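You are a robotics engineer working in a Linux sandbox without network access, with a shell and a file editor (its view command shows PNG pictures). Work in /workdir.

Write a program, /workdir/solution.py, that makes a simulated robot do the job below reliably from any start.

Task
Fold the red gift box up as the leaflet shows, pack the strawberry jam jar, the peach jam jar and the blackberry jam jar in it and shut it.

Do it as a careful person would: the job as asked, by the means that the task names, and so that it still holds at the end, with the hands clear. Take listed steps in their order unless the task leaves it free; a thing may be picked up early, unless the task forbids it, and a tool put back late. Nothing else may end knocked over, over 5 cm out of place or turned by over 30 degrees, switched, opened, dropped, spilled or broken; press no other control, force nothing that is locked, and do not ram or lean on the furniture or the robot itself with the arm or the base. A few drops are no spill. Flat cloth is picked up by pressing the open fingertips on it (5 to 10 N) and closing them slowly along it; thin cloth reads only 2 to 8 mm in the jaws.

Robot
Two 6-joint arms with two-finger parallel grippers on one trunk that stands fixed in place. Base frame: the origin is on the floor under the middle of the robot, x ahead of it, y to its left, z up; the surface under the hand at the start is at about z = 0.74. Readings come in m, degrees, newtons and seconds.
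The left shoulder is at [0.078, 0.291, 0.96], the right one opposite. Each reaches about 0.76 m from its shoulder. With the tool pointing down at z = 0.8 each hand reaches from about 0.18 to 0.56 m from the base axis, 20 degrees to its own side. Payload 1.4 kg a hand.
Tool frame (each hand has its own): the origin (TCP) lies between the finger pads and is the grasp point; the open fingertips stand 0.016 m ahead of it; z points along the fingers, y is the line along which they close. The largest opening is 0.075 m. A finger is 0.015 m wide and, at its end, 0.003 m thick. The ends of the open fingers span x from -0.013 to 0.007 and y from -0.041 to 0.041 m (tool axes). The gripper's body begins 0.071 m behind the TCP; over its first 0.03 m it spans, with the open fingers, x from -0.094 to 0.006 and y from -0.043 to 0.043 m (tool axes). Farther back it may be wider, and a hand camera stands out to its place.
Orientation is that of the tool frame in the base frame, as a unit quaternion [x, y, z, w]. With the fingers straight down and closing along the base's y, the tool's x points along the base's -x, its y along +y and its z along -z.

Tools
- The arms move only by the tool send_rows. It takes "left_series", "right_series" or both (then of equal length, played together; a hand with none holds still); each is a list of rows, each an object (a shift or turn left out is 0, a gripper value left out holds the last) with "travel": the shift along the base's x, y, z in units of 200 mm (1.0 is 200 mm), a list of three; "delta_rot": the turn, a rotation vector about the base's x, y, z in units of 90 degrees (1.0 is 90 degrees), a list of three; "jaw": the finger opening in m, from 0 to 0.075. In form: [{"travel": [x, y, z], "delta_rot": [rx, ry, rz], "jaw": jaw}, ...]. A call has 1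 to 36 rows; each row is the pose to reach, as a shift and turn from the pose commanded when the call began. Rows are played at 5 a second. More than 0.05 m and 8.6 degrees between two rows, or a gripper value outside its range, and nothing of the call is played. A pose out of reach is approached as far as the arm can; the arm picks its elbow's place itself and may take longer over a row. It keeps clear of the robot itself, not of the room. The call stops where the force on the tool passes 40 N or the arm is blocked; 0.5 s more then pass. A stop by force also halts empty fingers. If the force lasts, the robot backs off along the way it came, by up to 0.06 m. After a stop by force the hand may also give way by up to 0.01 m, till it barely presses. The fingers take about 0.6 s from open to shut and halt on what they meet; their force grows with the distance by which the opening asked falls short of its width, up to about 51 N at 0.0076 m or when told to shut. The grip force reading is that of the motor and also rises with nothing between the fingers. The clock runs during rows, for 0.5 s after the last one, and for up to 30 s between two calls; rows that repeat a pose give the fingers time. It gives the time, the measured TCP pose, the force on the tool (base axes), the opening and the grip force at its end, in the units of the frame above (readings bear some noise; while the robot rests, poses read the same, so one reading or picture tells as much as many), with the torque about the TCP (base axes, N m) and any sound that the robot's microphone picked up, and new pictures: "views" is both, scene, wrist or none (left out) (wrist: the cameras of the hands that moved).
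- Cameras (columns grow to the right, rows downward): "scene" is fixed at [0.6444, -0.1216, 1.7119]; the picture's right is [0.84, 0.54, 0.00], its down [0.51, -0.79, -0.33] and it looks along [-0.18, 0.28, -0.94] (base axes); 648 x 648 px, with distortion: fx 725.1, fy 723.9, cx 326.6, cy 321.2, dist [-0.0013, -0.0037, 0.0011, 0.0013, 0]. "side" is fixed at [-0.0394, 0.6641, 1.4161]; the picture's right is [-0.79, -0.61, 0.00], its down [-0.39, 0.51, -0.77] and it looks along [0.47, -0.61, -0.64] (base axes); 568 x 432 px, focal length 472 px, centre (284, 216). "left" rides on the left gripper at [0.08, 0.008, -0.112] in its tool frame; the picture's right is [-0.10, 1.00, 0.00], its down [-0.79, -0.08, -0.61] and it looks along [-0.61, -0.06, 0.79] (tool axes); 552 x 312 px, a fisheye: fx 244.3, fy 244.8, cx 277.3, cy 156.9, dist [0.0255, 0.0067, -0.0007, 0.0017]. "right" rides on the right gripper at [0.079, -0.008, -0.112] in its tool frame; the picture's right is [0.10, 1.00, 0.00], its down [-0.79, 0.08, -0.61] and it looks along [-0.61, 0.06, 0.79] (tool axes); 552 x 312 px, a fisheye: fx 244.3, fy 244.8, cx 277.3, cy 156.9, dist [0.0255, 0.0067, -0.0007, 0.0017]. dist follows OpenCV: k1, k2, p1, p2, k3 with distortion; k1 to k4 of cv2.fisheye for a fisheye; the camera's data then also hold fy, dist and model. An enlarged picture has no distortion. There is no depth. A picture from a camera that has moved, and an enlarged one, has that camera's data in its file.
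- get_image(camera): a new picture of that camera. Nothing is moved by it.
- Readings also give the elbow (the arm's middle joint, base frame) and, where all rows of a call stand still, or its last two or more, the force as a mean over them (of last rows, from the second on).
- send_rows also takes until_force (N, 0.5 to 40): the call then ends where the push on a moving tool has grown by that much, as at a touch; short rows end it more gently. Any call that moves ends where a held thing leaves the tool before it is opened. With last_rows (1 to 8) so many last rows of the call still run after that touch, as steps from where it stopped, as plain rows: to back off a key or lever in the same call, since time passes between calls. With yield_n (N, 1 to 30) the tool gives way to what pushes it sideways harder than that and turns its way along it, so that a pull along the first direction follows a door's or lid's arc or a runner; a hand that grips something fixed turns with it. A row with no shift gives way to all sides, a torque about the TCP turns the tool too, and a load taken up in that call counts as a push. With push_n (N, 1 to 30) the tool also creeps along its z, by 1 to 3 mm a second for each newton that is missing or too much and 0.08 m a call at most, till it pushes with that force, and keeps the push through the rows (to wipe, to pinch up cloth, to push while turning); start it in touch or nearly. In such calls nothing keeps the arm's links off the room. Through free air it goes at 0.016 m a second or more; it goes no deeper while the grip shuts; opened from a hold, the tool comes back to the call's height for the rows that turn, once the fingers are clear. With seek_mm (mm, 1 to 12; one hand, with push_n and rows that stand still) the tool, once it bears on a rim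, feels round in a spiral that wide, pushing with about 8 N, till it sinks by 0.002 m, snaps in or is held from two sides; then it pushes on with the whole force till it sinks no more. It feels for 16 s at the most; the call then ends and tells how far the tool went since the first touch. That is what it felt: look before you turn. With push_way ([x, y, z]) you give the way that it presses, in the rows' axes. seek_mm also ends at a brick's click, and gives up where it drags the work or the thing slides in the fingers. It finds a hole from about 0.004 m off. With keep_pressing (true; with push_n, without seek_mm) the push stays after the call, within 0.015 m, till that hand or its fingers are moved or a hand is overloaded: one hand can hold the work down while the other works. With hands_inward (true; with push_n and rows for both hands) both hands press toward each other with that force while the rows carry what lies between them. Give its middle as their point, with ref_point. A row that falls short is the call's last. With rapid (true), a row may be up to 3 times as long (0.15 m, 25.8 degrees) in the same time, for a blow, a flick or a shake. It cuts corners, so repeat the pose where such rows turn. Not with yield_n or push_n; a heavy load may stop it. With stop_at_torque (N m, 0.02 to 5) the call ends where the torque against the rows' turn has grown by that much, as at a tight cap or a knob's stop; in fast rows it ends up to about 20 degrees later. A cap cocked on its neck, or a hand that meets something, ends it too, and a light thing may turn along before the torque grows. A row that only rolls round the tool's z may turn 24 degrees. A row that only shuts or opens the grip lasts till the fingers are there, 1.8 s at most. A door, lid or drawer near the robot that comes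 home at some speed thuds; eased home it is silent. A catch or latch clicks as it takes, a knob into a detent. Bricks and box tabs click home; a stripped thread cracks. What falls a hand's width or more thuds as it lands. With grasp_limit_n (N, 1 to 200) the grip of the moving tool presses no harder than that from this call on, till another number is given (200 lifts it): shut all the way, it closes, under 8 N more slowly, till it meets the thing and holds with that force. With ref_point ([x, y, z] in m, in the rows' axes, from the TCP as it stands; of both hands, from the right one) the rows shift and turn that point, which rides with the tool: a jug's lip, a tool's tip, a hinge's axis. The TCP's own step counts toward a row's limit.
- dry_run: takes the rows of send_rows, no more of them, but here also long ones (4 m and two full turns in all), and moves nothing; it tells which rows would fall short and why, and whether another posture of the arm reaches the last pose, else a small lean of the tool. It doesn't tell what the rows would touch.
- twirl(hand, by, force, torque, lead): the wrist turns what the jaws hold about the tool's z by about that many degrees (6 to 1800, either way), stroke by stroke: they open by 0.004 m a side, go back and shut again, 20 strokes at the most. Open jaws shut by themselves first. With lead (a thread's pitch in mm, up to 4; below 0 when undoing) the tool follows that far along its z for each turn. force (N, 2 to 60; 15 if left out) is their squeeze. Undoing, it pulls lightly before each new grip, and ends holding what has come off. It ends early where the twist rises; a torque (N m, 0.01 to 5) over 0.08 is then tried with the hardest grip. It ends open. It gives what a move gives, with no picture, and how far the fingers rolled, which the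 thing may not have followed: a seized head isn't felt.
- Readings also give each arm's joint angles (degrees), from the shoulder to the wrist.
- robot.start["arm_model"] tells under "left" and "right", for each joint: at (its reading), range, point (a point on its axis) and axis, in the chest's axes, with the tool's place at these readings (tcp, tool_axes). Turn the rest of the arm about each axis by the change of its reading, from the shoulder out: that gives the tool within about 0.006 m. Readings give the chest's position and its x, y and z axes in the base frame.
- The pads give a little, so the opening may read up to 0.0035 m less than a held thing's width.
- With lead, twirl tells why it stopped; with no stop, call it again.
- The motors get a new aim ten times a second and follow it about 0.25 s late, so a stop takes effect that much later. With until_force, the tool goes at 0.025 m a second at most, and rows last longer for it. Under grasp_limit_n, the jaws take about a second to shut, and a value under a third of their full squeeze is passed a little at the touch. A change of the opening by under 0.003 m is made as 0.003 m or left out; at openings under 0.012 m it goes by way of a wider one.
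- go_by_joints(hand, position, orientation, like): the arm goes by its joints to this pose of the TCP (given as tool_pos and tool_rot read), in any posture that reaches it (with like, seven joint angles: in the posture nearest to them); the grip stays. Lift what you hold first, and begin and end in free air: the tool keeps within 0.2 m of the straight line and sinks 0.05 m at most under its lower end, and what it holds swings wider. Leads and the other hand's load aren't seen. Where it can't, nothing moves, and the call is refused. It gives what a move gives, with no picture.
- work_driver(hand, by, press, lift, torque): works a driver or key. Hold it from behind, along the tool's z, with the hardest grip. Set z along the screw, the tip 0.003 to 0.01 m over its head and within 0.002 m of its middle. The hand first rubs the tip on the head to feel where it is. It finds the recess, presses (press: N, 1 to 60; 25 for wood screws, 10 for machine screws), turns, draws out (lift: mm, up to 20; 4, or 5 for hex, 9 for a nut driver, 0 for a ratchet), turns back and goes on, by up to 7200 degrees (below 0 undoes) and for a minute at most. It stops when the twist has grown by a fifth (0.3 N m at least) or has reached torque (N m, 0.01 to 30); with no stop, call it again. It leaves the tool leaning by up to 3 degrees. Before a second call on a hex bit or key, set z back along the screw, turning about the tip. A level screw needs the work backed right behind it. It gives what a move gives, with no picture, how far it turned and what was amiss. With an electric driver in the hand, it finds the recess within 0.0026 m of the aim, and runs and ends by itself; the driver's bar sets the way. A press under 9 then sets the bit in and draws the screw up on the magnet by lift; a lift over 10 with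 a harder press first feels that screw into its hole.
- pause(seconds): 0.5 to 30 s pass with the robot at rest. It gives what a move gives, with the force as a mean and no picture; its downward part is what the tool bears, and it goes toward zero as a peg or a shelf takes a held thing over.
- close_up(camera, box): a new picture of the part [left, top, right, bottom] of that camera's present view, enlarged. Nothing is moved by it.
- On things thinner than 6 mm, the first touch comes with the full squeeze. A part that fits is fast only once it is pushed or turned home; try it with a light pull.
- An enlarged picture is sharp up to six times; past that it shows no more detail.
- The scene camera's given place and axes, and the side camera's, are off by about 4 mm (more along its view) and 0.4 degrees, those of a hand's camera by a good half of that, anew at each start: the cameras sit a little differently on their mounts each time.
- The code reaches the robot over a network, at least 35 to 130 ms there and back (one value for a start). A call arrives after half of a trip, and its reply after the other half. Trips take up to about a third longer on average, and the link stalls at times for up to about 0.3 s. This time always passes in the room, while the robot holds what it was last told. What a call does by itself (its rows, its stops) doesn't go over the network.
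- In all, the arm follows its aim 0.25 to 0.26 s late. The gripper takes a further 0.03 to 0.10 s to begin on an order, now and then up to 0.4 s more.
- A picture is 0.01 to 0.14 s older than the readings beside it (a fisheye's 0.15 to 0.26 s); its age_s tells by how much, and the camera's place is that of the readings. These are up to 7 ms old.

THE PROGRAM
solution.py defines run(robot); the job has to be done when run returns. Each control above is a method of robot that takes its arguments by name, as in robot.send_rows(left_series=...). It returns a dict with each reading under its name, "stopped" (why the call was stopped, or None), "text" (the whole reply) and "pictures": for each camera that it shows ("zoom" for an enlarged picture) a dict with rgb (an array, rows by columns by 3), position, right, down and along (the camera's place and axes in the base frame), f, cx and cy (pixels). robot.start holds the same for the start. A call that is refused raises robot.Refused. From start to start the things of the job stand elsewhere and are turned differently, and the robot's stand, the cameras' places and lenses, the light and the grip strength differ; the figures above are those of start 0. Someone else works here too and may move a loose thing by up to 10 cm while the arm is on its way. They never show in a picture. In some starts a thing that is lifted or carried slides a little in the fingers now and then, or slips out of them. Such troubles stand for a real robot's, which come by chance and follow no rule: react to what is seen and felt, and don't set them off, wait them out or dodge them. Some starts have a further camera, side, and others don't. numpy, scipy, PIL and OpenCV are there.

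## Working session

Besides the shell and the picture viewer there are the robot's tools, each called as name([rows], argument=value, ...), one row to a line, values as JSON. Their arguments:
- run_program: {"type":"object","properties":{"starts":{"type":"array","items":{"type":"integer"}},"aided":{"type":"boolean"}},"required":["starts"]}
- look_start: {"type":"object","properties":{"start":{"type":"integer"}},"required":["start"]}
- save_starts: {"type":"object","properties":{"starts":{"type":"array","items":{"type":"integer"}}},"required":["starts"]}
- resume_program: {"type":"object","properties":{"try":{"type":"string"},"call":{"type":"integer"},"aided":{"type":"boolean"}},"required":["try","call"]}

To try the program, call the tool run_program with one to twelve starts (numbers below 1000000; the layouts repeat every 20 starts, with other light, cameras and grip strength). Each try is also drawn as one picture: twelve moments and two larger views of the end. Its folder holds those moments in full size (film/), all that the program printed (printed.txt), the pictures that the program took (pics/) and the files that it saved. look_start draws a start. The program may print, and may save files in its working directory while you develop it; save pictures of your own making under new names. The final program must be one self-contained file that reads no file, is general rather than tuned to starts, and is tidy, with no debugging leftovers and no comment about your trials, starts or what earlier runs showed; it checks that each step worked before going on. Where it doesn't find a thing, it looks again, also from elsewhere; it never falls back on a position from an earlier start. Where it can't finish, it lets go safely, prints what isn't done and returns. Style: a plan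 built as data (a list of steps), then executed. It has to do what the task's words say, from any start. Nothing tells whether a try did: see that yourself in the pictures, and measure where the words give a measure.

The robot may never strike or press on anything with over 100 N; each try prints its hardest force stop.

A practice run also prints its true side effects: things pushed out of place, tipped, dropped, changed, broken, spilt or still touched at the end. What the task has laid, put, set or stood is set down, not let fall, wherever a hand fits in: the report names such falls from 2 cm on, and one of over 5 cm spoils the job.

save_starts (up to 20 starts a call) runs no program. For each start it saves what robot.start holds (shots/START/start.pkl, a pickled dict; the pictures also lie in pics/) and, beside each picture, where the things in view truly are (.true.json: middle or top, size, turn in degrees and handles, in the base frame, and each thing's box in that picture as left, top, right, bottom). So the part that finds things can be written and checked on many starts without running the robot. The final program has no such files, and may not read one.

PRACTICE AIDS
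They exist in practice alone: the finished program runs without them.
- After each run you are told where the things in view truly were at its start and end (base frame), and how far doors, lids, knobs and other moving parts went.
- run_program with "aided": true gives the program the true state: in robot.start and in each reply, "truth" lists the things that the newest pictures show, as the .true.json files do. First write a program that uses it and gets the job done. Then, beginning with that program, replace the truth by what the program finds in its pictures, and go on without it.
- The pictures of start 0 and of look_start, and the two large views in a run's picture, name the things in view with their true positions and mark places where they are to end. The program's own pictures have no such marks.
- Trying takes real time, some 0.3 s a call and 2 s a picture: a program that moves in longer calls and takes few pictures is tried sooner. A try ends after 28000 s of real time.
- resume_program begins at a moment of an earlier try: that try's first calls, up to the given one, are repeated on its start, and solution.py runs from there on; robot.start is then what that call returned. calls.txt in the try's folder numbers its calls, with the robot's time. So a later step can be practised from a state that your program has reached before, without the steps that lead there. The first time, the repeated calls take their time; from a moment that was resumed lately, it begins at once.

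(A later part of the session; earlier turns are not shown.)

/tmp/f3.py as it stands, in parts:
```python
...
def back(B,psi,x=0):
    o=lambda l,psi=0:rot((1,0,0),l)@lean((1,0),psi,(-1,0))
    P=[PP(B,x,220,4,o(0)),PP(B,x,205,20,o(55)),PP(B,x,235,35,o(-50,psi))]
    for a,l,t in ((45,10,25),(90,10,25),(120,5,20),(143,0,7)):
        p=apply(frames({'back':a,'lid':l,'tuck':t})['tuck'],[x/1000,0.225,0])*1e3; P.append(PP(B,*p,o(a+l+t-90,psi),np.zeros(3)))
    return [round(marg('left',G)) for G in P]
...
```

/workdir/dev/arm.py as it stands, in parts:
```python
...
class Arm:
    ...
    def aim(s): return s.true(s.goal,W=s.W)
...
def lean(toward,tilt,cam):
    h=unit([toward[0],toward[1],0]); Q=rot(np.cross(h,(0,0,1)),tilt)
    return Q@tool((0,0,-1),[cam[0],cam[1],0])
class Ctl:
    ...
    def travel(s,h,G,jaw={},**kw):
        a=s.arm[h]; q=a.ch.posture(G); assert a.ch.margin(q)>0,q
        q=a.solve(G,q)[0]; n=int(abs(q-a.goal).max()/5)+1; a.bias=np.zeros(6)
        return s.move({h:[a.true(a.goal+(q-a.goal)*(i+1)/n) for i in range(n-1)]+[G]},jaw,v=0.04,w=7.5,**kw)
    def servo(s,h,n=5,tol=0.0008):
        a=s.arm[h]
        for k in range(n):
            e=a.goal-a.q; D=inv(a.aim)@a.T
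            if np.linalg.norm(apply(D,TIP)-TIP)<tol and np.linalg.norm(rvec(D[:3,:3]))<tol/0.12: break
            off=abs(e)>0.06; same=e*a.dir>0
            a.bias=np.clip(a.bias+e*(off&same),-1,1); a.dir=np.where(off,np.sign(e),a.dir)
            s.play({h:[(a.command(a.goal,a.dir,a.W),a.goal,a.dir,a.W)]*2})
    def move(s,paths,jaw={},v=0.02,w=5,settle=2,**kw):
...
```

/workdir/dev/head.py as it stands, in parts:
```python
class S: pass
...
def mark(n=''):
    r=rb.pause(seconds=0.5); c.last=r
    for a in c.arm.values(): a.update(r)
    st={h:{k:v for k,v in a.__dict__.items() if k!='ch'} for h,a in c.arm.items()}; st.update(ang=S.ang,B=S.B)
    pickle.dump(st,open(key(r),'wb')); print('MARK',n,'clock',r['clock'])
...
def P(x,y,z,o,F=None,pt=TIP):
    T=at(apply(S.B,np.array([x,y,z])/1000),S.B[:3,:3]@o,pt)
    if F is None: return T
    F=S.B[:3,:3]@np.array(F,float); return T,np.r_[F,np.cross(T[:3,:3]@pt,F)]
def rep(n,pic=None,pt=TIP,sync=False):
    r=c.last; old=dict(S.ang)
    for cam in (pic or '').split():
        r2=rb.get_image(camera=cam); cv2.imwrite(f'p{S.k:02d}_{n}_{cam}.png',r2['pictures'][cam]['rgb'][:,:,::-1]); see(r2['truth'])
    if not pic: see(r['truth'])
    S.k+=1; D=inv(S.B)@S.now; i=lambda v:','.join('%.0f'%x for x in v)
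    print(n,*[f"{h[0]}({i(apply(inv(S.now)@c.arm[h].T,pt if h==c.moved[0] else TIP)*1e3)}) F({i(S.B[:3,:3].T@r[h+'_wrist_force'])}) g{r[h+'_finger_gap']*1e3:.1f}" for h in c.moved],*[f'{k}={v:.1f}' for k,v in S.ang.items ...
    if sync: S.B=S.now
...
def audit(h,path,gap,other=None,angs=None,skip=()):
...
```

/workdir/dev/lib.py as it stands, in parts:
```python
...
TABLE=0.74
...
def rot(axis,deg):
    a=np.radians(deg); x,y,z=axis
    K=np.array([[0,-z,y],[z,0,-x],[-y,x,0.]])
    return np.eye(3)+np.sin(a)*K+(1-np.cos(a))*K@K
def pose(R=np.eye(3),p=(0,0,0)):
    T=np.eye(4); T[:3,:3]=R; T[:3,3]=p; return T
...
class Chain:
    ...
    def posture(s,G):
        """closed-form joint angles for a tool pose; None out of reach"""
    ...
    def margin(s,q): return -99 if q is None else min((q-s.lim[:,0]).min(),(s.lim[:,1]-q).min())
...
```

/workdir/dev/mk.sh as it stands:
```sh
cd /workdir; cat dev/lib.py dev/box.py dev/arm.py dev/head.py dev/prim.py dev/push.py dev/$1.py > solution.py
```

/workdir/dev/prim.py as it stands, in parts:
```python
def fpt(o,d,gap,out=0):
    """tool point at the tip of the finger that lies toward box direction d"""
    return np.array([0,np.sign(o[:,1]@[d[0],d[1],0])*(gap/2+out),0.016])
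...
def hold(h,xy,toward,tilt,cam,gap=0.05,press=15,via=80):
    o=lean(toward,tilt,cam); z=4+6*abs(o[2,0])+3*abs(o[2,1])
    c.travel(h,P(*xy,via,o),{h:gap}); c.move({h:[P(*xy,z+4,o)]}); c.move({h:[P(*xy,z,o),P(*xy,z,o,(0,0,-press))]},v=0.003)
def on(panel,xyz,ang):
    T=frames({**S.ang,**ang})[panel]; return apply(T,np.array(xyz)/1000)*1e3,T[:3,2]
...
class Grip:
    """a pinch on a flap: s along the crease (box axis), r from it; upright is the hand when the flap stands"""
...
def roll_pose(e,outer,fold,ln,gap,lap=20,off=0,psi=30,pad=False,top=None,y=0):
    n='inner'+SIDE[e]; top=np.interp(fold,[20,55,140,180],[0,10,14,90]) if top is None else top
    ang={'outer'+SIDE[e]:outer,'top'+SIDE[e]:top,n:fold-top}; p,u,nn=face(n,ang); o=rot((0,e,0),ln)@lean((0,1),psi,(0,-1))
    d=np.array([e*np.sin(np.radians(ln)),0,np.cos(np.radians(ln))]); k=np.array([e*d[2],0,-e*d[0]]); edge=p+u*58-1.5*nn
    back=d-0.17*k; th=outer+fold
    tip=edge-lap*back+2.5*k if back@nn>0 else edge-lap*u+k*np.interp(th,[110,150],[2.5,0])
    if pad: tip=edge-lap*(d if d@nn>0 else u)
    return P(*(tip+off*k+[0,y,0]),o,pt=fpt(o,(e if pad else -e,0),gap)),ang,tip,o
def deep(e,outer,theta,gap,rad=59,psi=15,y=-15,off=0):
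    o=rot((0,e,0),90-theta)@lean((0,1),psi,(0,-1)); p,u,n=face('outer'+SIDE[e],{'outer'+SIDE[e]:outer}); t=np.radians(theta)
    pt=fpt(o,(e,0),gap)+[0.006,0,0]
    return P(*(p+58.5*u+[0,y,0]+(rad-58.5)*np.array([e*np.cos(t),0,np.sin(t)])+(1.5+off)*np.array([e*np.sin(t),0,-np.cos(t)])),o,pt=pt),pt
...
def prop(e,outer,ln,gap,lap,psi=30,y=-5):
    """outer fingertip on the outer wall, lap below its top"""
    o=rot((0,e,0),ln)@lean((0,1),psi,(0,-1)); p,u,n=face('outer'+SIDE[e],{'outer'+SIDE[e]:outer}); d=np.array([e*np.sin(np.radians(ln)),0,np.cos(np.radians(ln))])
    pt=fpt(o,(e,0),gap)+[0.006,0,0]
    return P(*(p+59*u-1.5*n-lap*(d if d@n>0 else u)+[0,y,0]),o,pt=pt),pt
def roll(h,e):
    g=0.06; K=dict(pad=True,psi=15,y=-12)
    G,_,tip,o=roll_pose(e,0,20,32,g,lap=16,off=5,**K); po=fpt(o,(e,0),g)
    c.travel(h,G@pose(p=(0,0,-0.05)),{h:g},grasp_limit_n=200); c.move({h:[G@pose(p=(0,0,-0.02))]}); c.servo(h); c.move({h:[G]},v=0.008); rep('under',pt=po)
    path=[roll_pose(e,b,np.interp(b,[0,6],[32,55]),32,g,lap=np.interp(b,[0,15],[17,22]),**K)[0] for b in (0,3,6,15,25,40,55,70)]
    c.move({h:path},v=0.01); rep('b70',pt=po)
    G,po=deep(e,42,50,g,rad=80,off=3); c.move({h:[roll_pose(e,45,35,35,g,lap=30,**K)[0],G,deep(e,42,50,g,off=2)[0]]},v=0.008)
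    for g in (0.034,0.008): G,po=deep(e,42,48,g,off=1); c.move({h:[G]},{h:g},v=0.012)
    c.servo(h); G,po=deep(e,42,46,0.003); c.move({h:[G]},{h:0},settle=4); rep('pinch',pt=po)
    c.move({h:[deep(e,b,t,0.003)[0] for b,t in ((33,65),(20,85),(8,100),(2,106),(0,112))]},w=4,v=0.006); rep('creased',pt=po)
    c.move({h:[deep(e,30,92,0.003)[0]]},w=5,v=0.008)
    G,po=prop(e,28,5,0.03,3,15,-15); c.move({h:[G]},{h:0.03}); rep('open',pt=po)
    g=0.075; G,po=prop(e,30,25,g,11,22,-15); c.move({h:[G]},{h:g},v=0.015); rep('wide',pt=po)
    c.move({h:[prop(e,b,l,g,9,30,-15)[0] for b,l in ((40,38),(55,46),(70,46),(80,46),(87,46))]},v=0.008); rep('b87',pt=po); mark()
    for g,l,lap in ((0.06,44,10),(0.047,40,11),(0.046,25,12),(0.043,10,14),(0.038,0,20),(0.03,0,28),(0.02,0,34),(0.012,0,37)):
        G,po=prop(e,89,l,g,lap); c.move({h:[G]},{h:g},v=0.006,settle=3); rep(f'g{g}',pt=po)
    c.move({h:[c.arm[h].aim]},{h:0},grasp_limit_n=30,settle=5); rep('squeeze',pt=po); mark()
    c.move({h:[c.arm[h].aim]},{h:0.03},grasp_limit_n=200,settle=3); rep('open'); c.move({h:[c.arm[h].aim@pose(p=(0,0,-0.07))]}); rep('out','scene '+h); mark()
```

```bash
cd /workdir
cat dev/e14.py dev/e16.py dev/e17.py dev/e18.py; cat > dev/e25.py <<'E'
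def main():
    hold('left',(0,150),(0,-1),15,(-1,0),0.02,10); rep('held')
    h='right'; o=lean((0,1),20,(-1,0)); w='front'
    def tipon(ang,x,r,off=0,F=None):
        p,n=on(w,(x,-(46.6+r),1.5),{w:ang}); return P(*(p-n*(4+off)),o,F)
    path=[tipon(t,-30,47,off) for t,off in ((76,12),(90,0),(105,0),(120,0),(135,0),(150,0),(165,0),(175,0))]
    audit(h,path,0,angs=[{}]+[{w:t} for t in (90,105,120,135,150,165,175)])
    c.travel(h,path[0]@pose(p=(0,0,-0.05)),{h:0},grasp_limit_n=10); c.move({h:path[:1]})
    c.move({h:path[1:5]},v=0.008); rep('135')
    for G in path[5:]: c.move({h:[G]},v=0.005); rep('push')
    for F in (5,10,15): c.move({h:[tipon(175,-30,47,0,(0,0,-F))]},v=0.005); rep('press')
    rep('pic','side')
    c.move({h:path[::-1]},v=0.008); rep('back'); c.move({h:[path[0]@pose(p=(0,0,-0.05))]}); rep('out','scene side'); mark()
E
sh dev/mk.sh e25; python3 dev/dry.py 150.5
```

```text
def main():
    h='left'; cam=(-1,0)
    g=Grip(h,'front',30,lean((1,0),25,cam)); c.move({h:[P(-25,-60,70,lean((0,-1),30,cam))]}); g.take(S.ang['front'])
    for a0,a1 in ((40,70),(70,100),(100,125),(125,146)):
        c.move({h:[g({'front':a},(0,0,-4)) for a in np.linspace(a0,a1,7)]},w=4); rep(f'to{a1}')
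    c.move({h:[g({'front':a}) for a in range(135,79,-5)]},w=4); rep('back')
    g.carry({'front':82},0.385,0.16,-24); g.release({'front':84}); mark()
    c.travel(h,P(30,215,70,lean((0,1),0,cam)))
    o,pt,xy=Q(h,(30,190),(0,1),cam,0.062,(55,),'tuck')
    c.move({h:[P(30,200,50,o(30),pt=pt)]}); rep('up',sync=True)
    hold('right',(172,12),(0,1),42,(0,-1),0.03,16); rep('hold'); mark()
    g=Grip(h,'tuck',25,lean((1,0),40,cam)); g.take(S.ang['tuck'])
    A=lambda a:{'back':a,'lid':np.interp(a,[0,15,100,143],[0,11,9,0]),'tuck':np.interp(a,[0,15,60,100,143],[40,30,30,12,8])}
    for a0,a1 in ((0,20),(20,50),(50,80),(80,102)):
        c.move({h:[g(A(a)) for a in np.linspace(a0,a1,8)]},w=4); rep(f'to{a1}')
    mark(); c.move({h:[g(A(104),(0,0,-5))]}); rep('bear')
    a=R.aim; c.move({'right':[a,a@pose(p=(0,0,-0.08))]}); park('right'); c.moved=[h]; rep('alone')
    for a0,a1 in ((104,115),(115,125),(125,135),(135,143),(143,150)):
        c.move({h:[g(A(a),(0,0,-4)) for a in np.linspace(a0,a1,6)]},w=4); rep(f'to{a1}')
    c.move({h:[g(A(a)) for a in np.linspace(143,105,6)]+[g({'back':82,'tuck':25})]},w=4); rep('back','scene'); mark()
    g.carry({'back':82,'tuck':25},0.37,0.12,-85); g.release({'back':82,'tuck':25}); mark()
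def main():
    h='left'; cam=(-1,0)
    c.travel(h,P(8,215,70,lean((0,1),0,cam)))
    o,pt,xy=Q(h,(8,190),(0,1),cam,0.062,(55,),'tuck')
    c.move({h:[P(8,200,50,o(30),pt=pt)]}); rep('up',sync=True)
    hold('right',(80,7),(0,1),38,(-1,0),0.0,11); rep('hold'); mark()
    g=Grip(h,'tuck',8,lean((1,0),42,cam)); g.take(S.ang['tuck'])
    A=lambda a:{'back':a,'lid':np.interp(a,[0,15,100,143],[0,11,6,0]),'tuck':np.interp(a,[0,15,50,100,143],[40,30,25,5,8])}
    for a0,a1 in ((0,20),(20,50),(50,80),(80,102)):
        c.move({h:[g(A(a)) for a in np.linspace(a0,a1,8)]},w=4); rep(f'to{a1}')
    mark(); c.move({h:[g(A(104),(0,0,-5))]}); rep('bear')
    a=R.aim; c.move({'right':[a,a@pose(p=(0,0,-0.08))]}); park('right'); c.moved=[h]; rep('alone')
    for a0,a1 in ((104,115),(115,125),(125,135),(135,143),(143,150)):
        c.move({h:[g(A(a),(0,0,-4)) for a in np.linspace(a0,a1,6)]},w=4); rep(f'to{a1}')
    c.move({h:[g(A(a)) for a in np.linspace(143,105,6)]+[g({'back':82,'tuck':25})]},w=4); rep('back','scene'); mark()
    g.carry({'back':82,'tuck':25},0.37,0.12,-85); g.release({'back':82,'tuck':25}); mark()
def ears(h,e):
    for f,ln,az in ((1,55,25),(-1,48,5)):
        d=np.array([-e*np.cos(np.radians(az)),np.sin(np.radians(az))]); o=lean(d,ln,-d); w=('front','back')[f>0]
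        p0,_=ear_path(e,f,(0,),S.ang[w],o,0.042,rho=34); path,A=ear_path(e,f,np.arange(10,146,15),80,o,0.042,rho=32)
        far=p0[0]@pose(p=(0,0,-0.05))
        c.travel(h,far,{h:0.042},grasp_limit_n=200); c.move({h:p0}); rep('behind')
        c.move({h:path[:3]},v=0.008); rep('a40'); c.move({h:path[3:6]},v=0.008); rep('a85'); c.move({h:path[6:]},v=0.008); rep('a145')
        c.move({h:[P(e*120,0,35,o)]}); c.move({h:[P(e*165,0,75,o)]}); rep('out','scene',sync=True)
def main():
    h='left'; up(h,0.04)
    for e in (-1,1):
        o,pt,xy=Q(h,(e*151,-5),(e,0),(0,-1),0.072,(52,),'inner'+SIDE[e],psi=27)
        c.move({h:[P(e*165,-5,40,o(45),pt=pt),P(e*165,-10,90,o(20),pt=pt)]}); rep('up','scene',sync=True)
        c.move({h:[P(e*150,-10,130,o(0),pt=pt)]})
    c.move({h:[P(-150,-10,130,o(0),pt=pt),P(-200,-10,130,lean((1,0),30,(-1,0)))]}); mark()
    d=unit([-0.4,1]); hold('right',(55,0),d,35,-d,0.042,11,via=100); rep('hold'); mark()
    ears(h,-1); mark()
def away(h,e):
    a=c.arm[h]; c.move({h:[a.aim,pose(a.aim[:3,:3],a.aim[:3,3]+[0,0,0.09])]}); c.move({h:[pose(a.aim[:3,:3],a.aim[:3,3]+S.B[:3,0]*e*0.1)]})
def main():
    ears('left',-1); mark()
    away('right',1); d=unit([0.4,1]); hold('left',(-55,0),d,35,-d,0.042,11,via=100); rep('hold')
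    ears('right',1); mark()
dry ok, calls 14
  check right {'base': (6, 7), 'front': (0, 1), 'joints': (41, 7), 'arms': (115, 7), 'mount': (63, 0)}
```

resume_program(try="042_start10", call=69, aided=true)

```text
start 10: the program ran to its end; ended at 185 s after 18 calls; force stops 0; side effects: gift lid is still touched; picture: runs/056_start10/film.png
truly, at the start (base frame, m): red gift box middle [0.349, 0.135, 0.741], turned -94.0 degrees; strawberry jam jar middle [0.284, -0.252, 0.761], turned -77.0 degrees; red gift box inside top [0.353, 0.135, 0.743], turned -94.0 degrees; peach jam jar middle [0.357, -0.235, 0.761], turned -77.0 degrees; blackberry jam jar middle [0.43, -0.218, 0.761], turned -77.0 degrees; tasting jar tray middle [0.357, -0.235, 0.746], turned -77.0 degrees; red gift box front wall middle [0.274, 0.14, 0.741], turned to 0.0 degrees (shut 90.0, open 0.0); red gift box right front ear middle [0.268, 0.033, 0.741], turned to -0.0 degrees (shut 90.0, open 0.0); red gift box right outer wall middle [0.341, 0.015, 0.741], turned to -0.0 degrees (shut 90.0, open 0.0); red gift box right inner wall middle [0.336, -0.049, 0.741], turned to -0.0 degrees (shut 90.0, open 0.0); red gift box back wall middle [0.425, 0.13, 0.741], turned to -0.0 degrees (shut 90.0, open 0.0); red gift box right wall top middle [0.338, -0.017, 0.741], turned to -0.0 degrees (shut 90.0, open 0.0); red gift box right back ear middle [0.415, 0.022, 0.741], turned to 0.0 degrees (shut 90.0, open 0.0); red gift box left front ear middle [0.283, 0.247, 0.741], turned to -0.0 degrees (shut 90.0, open 0.0); red gift box left outer wall middle [0.358, 0.255, 0.741], turned to -0.0 degrees (shut 90.0, open 0.0); red gift box left back ear middle [0.43, 0.237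, 0.741], turned to 0.0 degrees (shut 90.0, open 0.0)
truly, at the end (base frame, m): red gift box middle [0.388, 0.162, 0.741], turned -24.0 degrees; strawberry jam jar middle [0.284, -0.252, 0.761], turned -77.0 degrees; red gift box inside top [0.39, 0.165, 0.743], turned -24.0 degrees; peach jam jar middle [0.357, -0.235, 0.761], turned -77.0 degrees; blackberry jam jar middle [0.43, -0.218, 0.761], turned -77.0 degrees; red gift box lid middle [0.449, 0.298, 0.741], turned to -0.0 degrees (shut 90.0, open 0.0); red gift box tuck flap middle [0.478, 0.362, 0.741], turned to 0.1 degrees (shut 90.0, open 0.0); red gift box back wall middle [0.419, 0.231, 0.741], turned to -0.0 degrees (shut 90.0, open 0.0); red gift box left lid wing middle [0.357, 0.339, 0.742], turned to 0.5 degrees (shut 90.0, open 0.0); red gift box front wall middle [0.369, 0.119, 0.77], turned to 88.4 degrees (shut 90.0, open 0.0); red gift box right lid wing middle [0.541, 0.257, 0.742], turned to 0.8 degrees (shut 90.0, open 0.0); red gift box left front ear middle [0.27, 0.157, 0.769], turned to -15.4 degrees (shut 90.0, open 0.0); red gift box left back ear middle [0.32, 0.273, 0.742], turned to 0.2 degrees (shut 90.0, open 0.0); red gift box right back ear middle [0.517, 0.186, 0.742], turned to 1.0 degrees (shut 90.0, open 0.0); red gift box right front ear middle [0.465, 0.07, 0.769], turned to -15.4 degrees (shut 90.0, open 0.0); red gift box left outer wall middle [0.279, 0.21, 0.742], turned to 0.0 degrees (shut 90.0, open 0.0)
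truly, parts that move: red gift box front wall turns from 90 (shut) to 0 (open) degrees: 0 at the start, -0.1 to 150.2 on the way, 88.4 at the end; red gift box right front ear turns from 90 (shut) to 0 (open) degrees: -0 at the start, -31.3 to -0 on the way, -15.4 at the end; red gift box right outer wall turns from 90 (shut) to 0 (open) degrees: -0 at the start, -0 to 1.1 on the way, 0.5 at the end; red gift box right inner wall turns from 90 (shut) to 0 (open) degrees: -0 at the start, -0 to -0 on the way, 0 at the end; red gift box back wall turns from 90 (shut) to 0 (open) degrees: -0 at the start, -0.1 to 1.3 on the way, -0 at the end; red gift box right wall top turns from 90 (shut) to 0 (open) degrees: -0 at the start, -0 to -0 on the way, 0 at the end; red gift box right back ear turns from 90 (shut) to 0 (open) degrees: 0 at the start, -0.1 to 1 on the way, 1 at the end; red gift box left front ear turns from 90 (shut) to 0 (open) degrees: -0 at the start, -31.3 to -0 on the way, -15.4 at the end
held l(-5,151,6) F(-3,-1,13) g19.1 wingL=0.5 wingR=0.8 box -0,0,0,2,0 
  check right {'base': (6, 7), 'front': (0, 1), 'joints': (41, 7), 'arms': (115, 7), 'mount': (63, 0)}
135 r(-29,-21,39) F(-0,-8,1) g0.0 front=125.0 box -0,0,0,1,0 
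push r(-29,-14,33) F(0,-9,5) g0.0 front=136.5 ear_fL=-2.1 ear_fR=-2.2 box -0,0,0,1,0 
push r(-29,-10,29) F(-1,-12,8) g0.0 front=141.1 ear_fL=-7.9 ear_fR=-7.9 box -0,0,0,1,0 
push r(-29,-9,27) F(-1,-12,10) g0.0 front=144.2 ear_fL=-15.0 ear_fR=-15.0 box -0,0,0,1,0 
press r(-29,-8,25) F(1,-3,12) g0.0 front=145.7 ear_fL=-19.5 ear_fR=-19.5 box -0,0,0,1,0 
press r(-30,-7,23) F(1,-2,16) g0.3 front=148.0 ear_fL=-25.0 ear_fR=-25.0 box -0,0,0,1,0 
press r(-31,-7,21) F(-0,-2,20) g0.3 front=150.1 ear_fL=-30.9 ear_fR=-30.9 box -0,0,0,1,0 
pic r(-31,-7,21) F(-0,-2,20) g0.3 ear_fL=-31.3 ear_fR=-31.3 box -0,0,0,1,0 
back r(-31,-76,40) F(1,5,-2) g0.0 front=88.4 ear_fL=-15.4 ear_fR=-15.4 box -0,0,0,1,0 
out r(-32,-93,88) F(1,4,-1) g0.0 box -0,0,0,1,0 
MARK  clock 184.7
```

```bash
cd /workdir
python3 - <<'E'
s=open('/workdir/dev/prim.py').read()
i=s.index("    c.move({h:[c.arm[h].aim]},{h:0},grasp_limit_n=30,settle=5); rep('squeeze',pt=po); mark()")
s=s[:i]+'''    G,po=prop(e,90,0,0.009,38); c.move({h:[G]},{h:0},grasp_limit_n=200,settle=4); rep('hard',pt=po)
    if c.last[h+'_finger_gap']>0.0105:
        c.move({h:[prop(e,97,-7,0.009,38)[0]]},v=0.004); rep('rock',pt=po); c.move({h:[G]},v=0.004); rep('hard',pt=po)
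    c.move({h:[G]},{h:0},grasp_limit_n=5,settle=3); rep('light',pt=po)
    for F in (7,10,13):
        F=np.array([0,0,-F]); c.move({h:[(G,np.r_[F,np.cross(G[:3,:3]@po,F)])]},settle=2); rep('press',pt=po)
        if c.last.get('heard'): break
    a=c.arm[h]; G=a.T; c.move({h:[G]},v=0.01); c.move({h:[G]},{h:0.025},grasp_limit_n=200,settle=3); rep('open'); c.move({h:[G@pose(p=(0,0,-0.08))]}); rep('out','scene',sync=True); mark()
def upright(h,e,f):
    w=('front','back')[f>0]; D=lambda a:np.array([-e*np.cos(np.radians(a)),np.sin(np.radians(a))]); o=lean(D(5),45,D(275 if f>0 else 185))
    def tip(ang,off,x=72): p,n=on(w,(e*x,f*(46.6+30),1.5),{w:ang}); return P(*(p-n*off),o)
    a0=S.ang[w]; path=[tip(a0,25),tip(80,8),tip(92,0)]; far=path[0]@pose(p=(0,0,-0.06)); audit(h,[far]+path,0,angs=[{},{},{w:80},{w:92}])
    c.travel(h,far,{h:0},grasp_limit_n=10); c.move({h:path[:1]}); rep('behind'); c.move({h:path[1:]},v=0.008); rep('pushed','scene')
    c.move({h:[path[0],far]},v=0.012); rep('out','scene',sync=True)
def away(h,e):
    a=c.arm[h]; c.move({h:[a.aim,pose(a.aim[:3,:3],a.aim[:3,3]+[0,0,0.09])]}); c.move({h:[pose(a.aim[:3,:3],a.aim[:3,3]+S.B[:3,0]*e*0.1)]})
'''
s=s.replace("rep('b87',pt=po); mark()","rep('b87',pt=po)")
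open('/workdir/dev/prim.py','w').write(s)
E
cat > dev/e26.py <<'E'
def main():
    upright('right',1,1); upright('right',1,-1); mark(); roll('right',1)
E
sh dev/mk.sh e26; python3 dev/dry.py 426.0
```

```text
dry ok, calls 37
  check right {'back': (-1, 3), 'lid': (6, 3), 'ear_bR': (-1, 3), 'wingR': (-1, 1), 'joints': (46, 0), 'arms': (93, 3), 'mount': (197, 3)}
  check right {'front': (-1, 3), 'ear_fR': (-1, 2), 'joints': (48, 0), 'arms': (61, 3), 'mount': (121, 1)}
check tight before report 9 {'rightarms': -2}
check tight before report 17 {'rightarms': -7}
check tight before report 18 {'rightarms': -1}
```

resume_program(try="047_start10", call=190, aided=true)

```text
start 10: the program ran to its end; ended at 519 s after 50 calls; force stops 0; side effects: gift is still touched; picture: runs/057_start10/film.png
truly, at the start (base frame, m): red gift box middle [0.349, 0.135, 0.741], turned -94.0 degrees; strawberry jam jar middle [0.284, -0.252, 0.761], turned -77.0 degrees; red gift box inside top [0.353, 0.135, 0.743], turned -94.0 degrees; peach jam jar middle [0.357, -0.235, 0.761], turned -77.0 degrees; blackberry jam jar middle [0.43, -0.218, 0.761], turned -77.0 degrees; tasting jar tray middle [0.357, -0.235, 0.746], turned -77.0 degrees; red gift box front wall middle [0.274, 0.14, 0.741], turned to 0.0 degrees (shut 90.0, open 0.0); red gift box right front ear middle [0.268, 0.033, 0.741], turned to -0.0 degrees (shut 90.0, open 0.0); red gift box right outer wall middle [0.341, 0.015, 0.741], turned to -0.0 degrees (shut 90.0, open 0.0); red gift box right inner wall middle [0.336, -0.049, 0.741], turned to -0.0 degrees (shut 90.0, open 0.0); red gift box back wall middle [0.425, 0.13, 0.741], turned to -0.0 degrees (shut 90.0, open 0.0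); red gift box right wall top middle [0.338, -0.017, 0.741], turned to -0.0 degrees (shut 90.0, open 0.0); red gift box right back ear middle [0.415, 0.022, 0.741], turned to 0.0 degrees (shut 90.0, open 0.0); red gift box left front ear middle [0.283, 0.247, 0.741], turned to -0.0 degrees (shut 90.0, open 0.0); red gift box left outer wall middle [0.358, 0.255, 0.741], turned to -0.0 degrees (shut 90.0, open 0.0); red gift box left back ear middle [0.43, 0.237, 0.741], turned to 0.0 degrees (shut 90.0, open 0.0)
truly, at the end (base frame, m): red gift box middle [0.395, 0.135, 0.741], turned -76.0 degrees; strawberry jam jar middle [0.284, -0.252, 0.761], turned -77.0 degrees; red gift box inside top [0.399, 0.136, 0.743], turned -76.0 degrees; peach jam jar middle [0.357, -0.235, 0.761], turned -77.0 degrees; blackberry jam jar middle [0.43, -0.218, 0.761], turned -77.0 degrees; red gift box left front ear middle [0.331, 0.219, 0.774], turned to 60.0 degrees (shut 90.0, open 0.0); red gift box left outer wall middle [0.366, 0.251, 0.742], turned to 0.4 degrees (shut 90.0, open 0.0); red gift box right wall top middle [0.416, 0.049, 0.8], turned to 80.3 degrees (shut 90.0, open 0.0); red gift box front wall middle [0.338, 0.121, 0.768], turned to 65.8 degrees (shut 90.0, open 0.0); red gift box right front ear middle [0.378, 0.04, 0.775], turned to 89.0 degrees (shut 90.0, open 0.0); red gift box left back ear middle [0.425, 0.253, 0.767], turned to -1.2 degrees (shut 90.0, open 0.0); red gift box back wall middle [0.451, 0.149, 0.768], turned to 66.7 degrees (shut 90.0, open 0.0); red gift box right inner wall middle [0.415, 0.053, 0.773], turned to 98.9 degrees (shut 90.0, open 0.0); red gift box left wall top middle [0.358, 0.283, 0.742], turned to 0.6 degrees (shut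 90.0, open 0.0); red gift box right outer wall middle [0.417, 0.046, 0.771], turned to 89.2 degrees (shut 90.0, open 0.0); red gift box right back ear middle [0.454, 0.059, 0.775], turned to 89.0 degrees (shut 90.0, open 0.0)
truly, parts that move: red gift box front wall turns from 90 (shut) to 0 (open) degrees: 0 at the start, 0 to 76.3 on the way, 65.8 at the end; red gift box right front ear turns from 90 (shut) to 0 (open) degrees: -0 at the start, -0 to 95.6 on the way, 89 at the end; red gift box right outer wall turns from 90 (shut) to 0 (open) degrees: -0 at the start, -0 to 92.6 on the way, 89.2 at the end; red gift box right inner wall turns from 90 (shut) to 0 (open) degrees: -0 at the start, -0 to 113.4 on the way, 98.9 at the end; red gift box back wall turns from 90 (shut) to 0 (open) degrees: -0 at the start, -0 to 75.7 on the way, 66.7 at the end; red gift box right wall top turns from 90 (shut) to 0 (open) degrees: -0 at the start, -1.4 to 96 on the way, 80.3 at the end; red gift box right back ear turns from 90 (shut) to 0 (open) degrees: 0 at the start, 0 to 95.7 on the way, 89 at the end; red gift box left front ear turns from 90 (shut) to 0 (open) degrees: -0 at the start, -0 to 60 on the way, 60 at the end
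) g0.0 back=63.4 wingR=-2.2 box -2,3,2,1,0 
pushed r(92,51,32) F(5,8,0) g0.0 back=75.7 ear_bR=71.9 wingR=9.5 box -2,3,2,1,0 
out r(123,62,60) F(-2,6,-2) g0.0 back=67.0 ear_bR=70.1 wingR=-0.3 box -3,6,4,1,0 
  check right {'front': (-1, 3), 'ear_fR': (-1, 2), 'joints': (50, 0), 'arms': (55, 3), 'mount': (132, 1)}
behind r(73,-81,18) F(2,-3,3) g0.0 box 0,0,0,1,0 
pushed r(71,-72,25) F(2,-10,3) g0.0 front=76.3 box 0,0,1,1,0 
out r(114,-90,57) F(-3,4,-2) g0.0 box 0,1,1,1,0 
MARK  clock 450.2
under r(208,-13,2) F(1,-5,1) g60.1 box 0,0,0,1,0 
b70 r(96,-12,92) F(3,-5,0) g60.1 front=71.6 ear_fR=78.3 ear_bR=76.3 outerR=63.5 topR=11.8 innerR=50.5 box 0,0,0,1,0 
pinch r(135,-17,39) F(1,-1,3) g2.6 ear_fR=71.1 ear_bR=70.1 outerR=41.8 topR=-0.8 innerR=5.2 box 0,0,0,1,0 
creased r(148,-15,10) F(6,-4,4) g2.6 outerR=8.2 topR=94.6 innerR=8.4 box 0,0,0,1,0 
open r(144,-15,22) F(-3,6,-1) g30.4 outerR=25.7 topR=49.2 innerR=16.0 box 0,0,0,1,0 
wide r(139,-15,18) F(-2,4,-1) g74.6 front=66.2 ear_fR=71.5 outerR=27.1 box 0,0,0,1,0 
b87 r(104,-18,44) F(4,-5,0) g74.6 ear_fR=81.7 ear_bR=81.9 outerR=74.4 topR=48.8 box 0,0,0,1,0 
g0.06 r(100,-11,44) F(2,-4,1) g59.7 ear_fR=83.4 ear_bR=83.6 outerR=77.9 topR=49.8 innerR=24.7 box -1,0,0,1,0 
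g0.047 r(97,-8,46) F(3,-4,1) g46.9 ear_fR=86.5 ear_bR=86.6 outerR=84.0 topR=51.7 innerR=22.9 box -1,0,0,1,0 
g0.046 r(94,-6,48) F(3,-5,1) g46.9 ear_fR=87.9 ear_bR=87.9 outerR=86.9 topR=60.8 innerR=25.1 box -1,0,0,1,0 
g0.043 r(92,-4,47) F(4,-4,1) g42.6 ear_fR=89.3 ear_bR=89.3 outerR=89.8 topR=71.3 innerR=29.2 box -1,0,0,1,0 
g0.038 r(92,-2,42) F(4,-4,2) g37.6 topR=85.6 innerR=34.8 box -1,0,0,1,0 
g0.03 r(91,-2,36) F(-0,-1,4) g29.7 topR=95.2 innerR=41.9 box -1,0,0,1,0 
g0.02 r(90,-1,32) F(-1,-0,5) g20.1 topR=96.0 innerR=61.1 box -1,0,0,1,0 
g0.012 r(88,-2,32) F(-1,0,5) g16.8 topR=90.5 innerR=71.3 box -1,1,0,1,0 
hard r(87,-2,32) F(3,-4,7) g15.2 topR=85.7 innerR=78.7 box -1,1,0,1,0 
rock r(86,-2,33) F(10,-7,6) g15.2 ear_fR=95.6 ear_bR=95.7 outerR=92.6 topR=76.0 innerR=88.9 box -1,2,1,2,0 
hard r(91,-2,34) F(-4,5,2) g8.3 ear_fR=89.3 ear_bR=89.3 outerR=89.8 topR=66.5 innerR=113.4 box -1,2,1,1,0 
light r(90,-2,34) F(-3,3,1) g9.2 box -1,2,1,1,0 
press r(89,-2,32) F(-1,2,9) g9.2 topR=67.8 innerR=112.1 box -1,2,1,1,0 
   KEY heard click
press r(90,-2,30) F(1,-2,10) g9.6 outerR=89.3 topR=80.7 innerR=99.7 box -1,2,1,1,0 click
open r(83,5,36) F(-2,2,-1) g25.4 topR=80.3 innerR=98.9 box -1,2,1,1,0 
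out r(85,-40,99) F(-2,4,-1) g25.4 box -1,2,1,1,0 
MARK  clock 518.9
```

```bash
cd /workdir
python3 - <<'E'
s=open('/workdir/dev/prim.py').read()
i=s.index("def roll(h,e):"); j=s.index("def away(h,e)")
s=s[:i]+'''def clamp(h,e):
    g=Grip(h,'front',e*58,lean((-e,0),28,(e,0))); g.r=43; a=S.ang['front']; G=g({'front':a}); back=G@pose(p=(0,0,-0.06))
    c.travel(h,pose(back[:3,:3],back[:3,3]+[0,0,0.02]),{h:0.03},grasp_limit_n=200); c.move({h:[back,G]},v=0.012); rep('straddle')
    c.move({h:[G]},{h:0},settle=4); c.move({h:[g({'front':90}),g({'front':90},(0,0,-8))]},v=0.006); rep('clamped',sync=True); return g
def unclamp(h):
    a=c.arm[h]; G=a.T; c.move({h:[G]}); c.move({h:[G]},{h:0.03},grasp_limit_n=200,settle=3); c.move({h:[G@pose(p=(0,0,-0.06))]}); rep('unclamped')
def roll(h,e,first=True):
    g=0.06; K=dict(pad=True,psi=15,y=-12); k='left' if h=='right' else 'right'
    G,_,tip,o=roll_pose(e,0,20,32,g,lap=16,off=5,**K); po=fpt(o,(e,0),g)
    c.travel(h,G@pose(p=(0,0,-0.05)),{h:g},grasp_limit_n=200); c.move({h:[G@pose(p=(0,0,-0.02))]}); c.servo(h); c.move({h:[G]},v=0.008); rep('under',pt=po)
    path=[roll_pose(e,b,np.interp(b,[0,6],[32,55]),32,g,lap=np.interp(b,[0,15],[17,22]),**K)[0] for b in (0,3,6,15,25,40,55,70)]
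    c.move({h:path},v=0.01); rep('b70',pt=po)
    G,po=deep(e,42,50,g,rad=80,off=3); c.move({h:[roll_pose(e,45,35,35,g,lap=30,**K)[0],G,deep(e,42,50,g,off=2)[0]]},v=0.008)
    for g in (0.034,0.008): G,po=deep(e,42,48,g,off=1); c.move({h:[G]},{h:g},v=0.012)
    c.servo(h); G,po=deep(e,42,46,0.003); c.move({h:[G]},{h:0},settle=4); rep('pinch',pt=po)
    c.move({h:[deep(e,b,t,0.003)[0] for b,t in ((33,65),(20,85),(8,100),(2,106),(0,112))]},w=4,v=0.006); rep('creased',pt=po)
    c.move({h:[deep(e,30,92,0.003)[0]]},w=5,v=0.008)
    G,po=prop(e,28,5,0.03,3,15,-15); c.move({h:[G]},{h:0.03}); rep('open',pt=po)
    g=0.075; G,po=prop(e,30,25,g,11,22,-10); c.move({h:[G]},{h:g},v=0.015); rep('wide',pt=po)
    c.move({h:[prop(e,b,l,g,9,30,-10)[0] for b,l in ((40,38),(55,46),(70,46),(80,46),(87,46))]},v=0.008); rep('b87',pt=po)
    for g,l,lap,psi in ((0.06,44,10,30),(0.047,40,11,30),(0.046,25,12,32),(0.043,10,14,35),(0.038,0,20,38),(0.03,0,28,40),(0.02,0,33,40)):
        G,po=prop(e,89,l,g,lap,psi,-10); c.move({h:[G]},{h:g},v=0.006,settle=2)
    rep('g20',pt=po); G,po=prop(e,90,0,0.009,34,40,-10)
    c.move({h:[prop(e,97,-7,0.009,34,40,-10)[0]]},{h:0},v=0.004); rep('rock',pt=po); c.move({h:[G]},v=0.004); rep('hard',pt=po); mark()
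    if first:
        unclamp(k); o=lean((0,1),5,(-e,0)); x=-e*50
        c.travel(k,P(x,0,235,o),{k:0},grasp_limit_n=10); c.move({k:[P(x,140,225,o),P(x,140,125,o)]}); rep('behind')
        c.move({h:[G]},{h:0.012},grasp_limit_n=200,settle=3); rep('loose',pt=po)
        c.move({k:[P(x,60,125,o)]},v=0.012); rep('pull','scene'); c.move({k:[P(x,28,125,o)]},v=0.008); rep('pull','scene')
    c.move({h:[G]},{h:0},grasp_limit_n=6,settle=3); rep('light',pt=po)
    for F in (7,10,13):
        F=np.array([0,0,-F]); c.move({h:[(G,np.r_[F,np.cross(G[:3,:3]@po,F)])]},settle=2); rep('press',pt=po)
        if c.last.get('heard'): break
    a=c.arm[h]; G=a.T; c.move({h:[G]},v=0.01); c.move({h:[G]},{h:0.025},grasp_limit_n=200,settle=3); rep('open'); c.move({h:[G@pose(p=(0,0,-0.08))]})
    if first: c.move({k:[P(x,80,125,o),P(x,80,230,o),P(x-e*80,-20,230,o)]})
    else: unclamp(k)
    rep('out','scene',sync=True); mark()
'''+s[j:]
open('/workdir/dev/prim.py','w').write(s)
E
cat > dev/e27.py <<'E'
def main():
    away('left',-1); clamp('left',-1); mark(); roll('right',1)
E
sh dev/mk.sh e27; python3 dev/dry.py 426.0
```

```text
unclamped l(-79,-47,83) F(1,0,-0) g30.0 box -0,0,-0,0,0 
check tight before report 13 {'leftarms': -2}
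IK miss left 0.016220665222148236 [ 18.5741  44.1019  42.9592  88.      90.802  -60.8765]
ABORT

dry ok, calls 32
check tight before report 5 {'rightarms': -2}
check tight before report 9 {'rightarms': -2}
check tight before report 9 {'rightarms': -7}
check tight before report 9 {'rightarms': -5}
check tight before report 10 {'rightarms': -8}
check tight before report 13 {'leftarms': -2}
IK miss left 0.016220665222148236 [ 18.5741  44.1019  42.9592  88.      90.802  -60.8765]
ABORT
```

```bash
cd /workdir; cat /tmp/off.py; cat > /tmp/g1.py <<'E'
exec(open('/tmp/off.py').read())
S.B=pose(rot((0,0,1),-84),(0.386,0.121,TABLE))
for ly in (0,10,20):
  for psi in (0,20,40,55):
    o=rot((1,0,0),ly)@lean((1,0),psi,(-1,0))
    print(ly,psi,[int(L.ch.margin(L.ch.posture(P(*p,o)))) for p in ((-150,0,150),(-150,140,150),(-50,140,200),(-50,140,125),(-50,80,125),(-50,28,125),(-50,80,200),(-150,80,150))])
E
python3 /tmp/g1.py
```

```text
import os; os.chdir('/tmp')
G={}; exec(open('/workdir/solution.py').read(),G); globals().update(G)
st=pickle.load(open('/workdir/shots/10/start.pkl','rb')); st['truth']=[dict(name='red gift box',centre=[0.349,0.135,0.741],yaw=-94,tilt=0)]
class Rb: start=st
setup(Rb()); globals().update(G)
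def gap2(GL,GR,gl=0.003,gr=0.06):
    a=body('left',GL,gl); b=body('right',GR,gr)
    if a is None or b is None: return -99
    return round(1e3*(cdist(a[0],b[0])-a[1][:,None]-b[1]).min())
def mg(h,T): ch=c.arm[h].ch; return round(ch.margin(ch.posture(T)))
def cl(T,gap,ang,skip=()): return {k:round(v*1e3) for k,v in clearance(apply(T,hand_points(gap)),ang,S.B,skip).items() if v<0.008}
0 0 [28, 12, -99, 8, 21, 27, 4, 21]
0 20 [30, 15, 3, 22, 32, 38, 16, 24]
0 40 [22, 14, 15, 31, 41, 45, 25, 23]
0 55 [8, 8, 21, 33, 33, 33, 30, 12]
10 0 [39, 30, 11, 28, 36, 40, 20, 36]
10 20 [36, 33, 24, 40, 48, 52, 31, 34]
10 40 [22, 24, 33, 41, 43, 45, 40, 23]
10 55 [6, 13, 34, 34, 34, 34, 34, 10]
20 0 [46, 42, 29, 45, 50, 52, 34, 45]
20 20 [37, 34, 41, 47, 50, 49, 46, 35]
20 40 [21, 24, 41, 41, 43, 42, 43, 23]
20 55 [3, 12, 35, 35, 35, 36, 35, 9]
```

```bash
cd /workdir; python3 - <<'E'
s=open('/workdir/dev/prim.py').read()
s=s.replace("o=lean((0,1),5,(-e,0)); x=-e*50","o=rot((1,0,0),8)@lean((e,0),35,(-e,0)); x=-e*50")
s=s.replace("c.travel(k,P(x,0,235,o),{k:0},grasp_limit_n=10); c.move({k:[P(x,140,225,o),P(x,140,125,o)]})","c.travel(k,P(-e*170,-20,135,o),{k:0},grasp_limit_n=10); c.move({k:[P(-e*175,150,135,o),P(x,145,125,o)]},v=0.03)")
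s=s.replace("[P(x,80,125,o),P(x,80,230,o),P(x-e*80,-20,230,o)]","[P(x,100,125,o),P(-e*175,100,135,o),P(-e*175,-20,135,o)]")
open('/workdir/dev/prim.py','w').write(s)
E
sh dev/mk.sh e27; python3 dev/dry.py 426.0
```

```text
dry ok, calls 44
check tight before report 5 {'rightarms': -2}
check tight before report 9 {'rightarms': -2}
check tight before report 9 {'rightarms': -7}
check tight before report 9 {'rightarms': -5}
check tight before report 10 {'rightarms': -8}
check tight before report 22 {'rightmount': -6}
```

resume_program(try="047_start10", call=190, aided=true)

```text
start 10: the program ran to its end; ended at 536 s after 60 calls; force stops 0; side effects: none; picture: runs/058_start10/film.png
truly, at the start (base frame, m): red gift box middle [0.349, 0.135, 0.741], turned -94.0 degrees; strawberry jam jar middle [0.284, -0.252, 0.761], turned -77.0 degrees; red gift box inside top [0.353, 0.135, 0.743], turned -94.0 degrees; peach jam jar middle [0.357, -0.235, 0.761], turned -77.0 degrees; blackberry jam jar middle [0.43, -0.218, 0.761], turned -77.0 degrees; tasting jar tray middle [0.357, -0.235, 0.746], turned -77.0 degrees; red gift box front wall middle [0.274, 0.14, 0.741], turned to 0.0 degrees (shut 90.0, open 0.0); red gift box right front ear middle [0.268, 0.033, 0.741], turned to -0.0 degrees (shut 90.0, open 0.0); red gift box right outer wall middle [0.341, 0.015, 0.741], turned to -0.0 degrees (shut 90.0, open 0.0); red gift box right inner wall middle [0.336, -0.049, 0.741], turned to -0.0 degrees (shut 90.0, open 0.0); red gift box back wall middle [0.425, 0.13, 0.741], turned to -0.0 degrees (shut 90.0, open 0.0); red gift box right wall top middle [0.338, -0.017, 0.741], turned to -0.0 degrees (shut 90.0, open 0.0); red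 gift box right back ear middle [0.415, 0.022, 0.741], turned to 0.0 degrees (shut 90.0, open 0.0); red gift box left front ear middle [0.283, 0.247, 0.741], turned to -0.0 degrees (shut 90.0, open 0.0); red gift box left outer wall middle [0.358, 0.255, 0.741], turned to -0.0 degrees (shut 90.0, open 0.0); red gift box left back ear middle [0.43, 0.237, 0.741], turned to 0.0 degrees (shut 90.0, open 0.0)
truly, at the end (base frame, m): red gift box middle [0.366, 0.124, 0.741], turned -74.0 degrees; strawberry jam jar middle [0.284, -0.252, 0.761], turned -77.0 degrees; red gift box inside top [0.37, 0.126, 0.743], turned -74.0 degrees; peach jam jar middle [0.357, -0.235, 0.761], turned -77.0 degrees; blackberry jam jar middle [0.43, -0.218, 0.761], turned -77.0 degrees; red gift box right front ear middle [0.345, 0.011, 0.771], turned to 34.5 degrees (shut 90.0, open 0.0); red gift box left lid wing middle [0.4, 0.238, 0.843], turned to 0.4 degrees (shut 90.0, open 0.0); red gift box right outer wall middle [0.398, 0.009, 0.743], turned to 2.4 degrees (shut 90.0, open 0.0); red gift box front wall middle [0.307, 0.108, 0.766], turned to 59.2 degrees (shut 90.0, open 0.0); red gift box right back ear middle [0.423, 0.042, 0.772], turned to 70.0 degrees (shut 90.0, open 0.0); red gift box right wall top middle [0.407, -0.022, 0.744], turned to 1.3 degrees (shut 90.0, open 0.0); red gift box right inner wall middle [0.414, -0.048, 0.761], turned to 31.3 degrees (shut 90.0, open 0.0); red gift box right lid wing middle [0.454, 0.045, 0.843], turned to 0.6 degrees (shut 90.0, open 0.0); red gift box left inner wall middle [0.317, 0.3, 0.752], turned to 19.6 degrees (shut 90.0, open 0.0); red gift box left back ear middle [0.387, 0.242, 0.768], turned to -1.2 degrees (shut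 90.0, open 0.0); red gift box left wall top middle [0.325, 0.271, 0.742], turned to 0.6 degrees (shut 90.0, open 0.0)
truly, parts that move: red gift box front wall turns from 90 (shut) to 0 (open) degrees: 0 at the start, 0 to 88.3 on the way, 59.2 at the end; red gift box right front ear turns from 90 (shut) to 0 (open) degrees: -0 at the start, -0 to 74.2 on the way, 34.5 at the end; red gift box right outer wall turns from 90 (shut) to 0 (open) degrees: -0 at the start, -0 to 2.6 on the way, 2.4 at the end; red gift box right inner wall turns from 90 (shut) to 0 (open) degrees: -0 at the start, -0 to 31.5 on the way, 31.3 at the end; red gift box back wall turns from 90 (shut) to 0 (open) degrees: -0 at the start, -0 to 91.5 on the way, 88 at the end; red gift box right wall top turns from 90 (shut) to 0 (open) degrees: -0 at the start, -0.7 to 1.3 on the way, 1.3 at the end; red gift box right back ear turns from 90 (shut) to 0 (open) degrees: 0 at the start, 0 to 70.1 on the way, 70 at the end; red gift box left front ear turns from 90 (shut) to 0 (open) degrees: -0 at the start, -0 to 60 on the way, 60 at the end
straddle l(-53,-59,26) F(-2,-1,2) g30.0 box -0,0,-0,1,0 
clamped l(-53,-48,30) F(1,-3,8) g2.3 front=88.1 outerL=0.7 box 1,10,-0,2,0 
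MARK  clock 442.5
under r(205,-12,6) F(2,-4,2) g60.1 box -0,-0,-0,1,0 
b70 r(93,-13,95) F(3,-5,-1) g60.1 outerR=2.1 box -0,-0,-1,2,0 
pinch r(137,-10,41) F(-1,0,3) g0.0 topR=1.2 innerR=31.5 box -0,-0,-1,1,0 
creased r(147,-9,4) F(5,-5,2) g0.0 outerR=0.4 box -0,-0,-1,1,0 
open r(146,-11,24) F(-3,6,-2) g30.0 outerR=2.3 box -0,-0,-1,1,0 
wide r(142,-6,20) F(-3,3,-1) g74.9 ear_fR=74.2 box -0,-0,-1,2,0 
b87 r(98,-7,52) F(3,-5,1) g74.9 ear_fR=71.1 box -0,-0,-1,2,0 
g20 r(92,-5,29) F(1,-1,3) g20.1 ear_fR=56.1 box -0,-0,-1,1,0 
rock r(88,-7,28) F(5,-4,1) g0.0 ear_fR=55.2 box -0,-0,-1,2,0 
hard r(93,-6,28) F(-3,3,-2) g0.0 box -0,-0,-1,1,0 
MARK  clock 501.8
unclamped l(-79,-54,82) F(1,-0,-3) g30.4 front=76.0 back=68.1 box -1,1,-2,1,0 
behind l(-52,143,123) F(-0,-1,1) g0.7 box -1,1,-2,1,0 
loose r(94,-5,27) F(-3,2,-1) g11.9 box -1,1,-2,1,0 
pull l(-53,70,122) F(1,5,-1) g0.7 back=86.6 lid=1.0 tuck=19.7 box 2,-8,2,1,0 
pull l(-50,54,123) F(-0,5,-0) g0.7 back=91.5 box 3,-20,7,1,0 
light r(91,1,27) F(-2,2,-2) g0.0 box 3,-20,7,1,0 
press r(99,-18,14) F(1,-1,4) g0.0 front=69.0 ear_fR=37.9 box 3,-21,7,2,0 
press r(103,-30,3) F(1,-1,4) g0.0 front=61.5 ear_fR=18.9 outerR=1.2 box 4,-22,8,3,1 
press r(102,-31,2) F(2,-1,7) g0.0 front=60.2 ear_fR=18.4 outerR=0.3 box 4,-22,8,2,0 
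open r(110,-27,6) F(1,0,3) g24.8 front=58.9 back=89.3 ear_fR=10.0 outerR=1.2 box -4,-26,11,2,1 
out l(-174,34,131) F(0,3,-0) g0.7 ear_fR=34.5 outerR=2.4 box 1,-31,8,1,0 
MARK  clock 535.5
```

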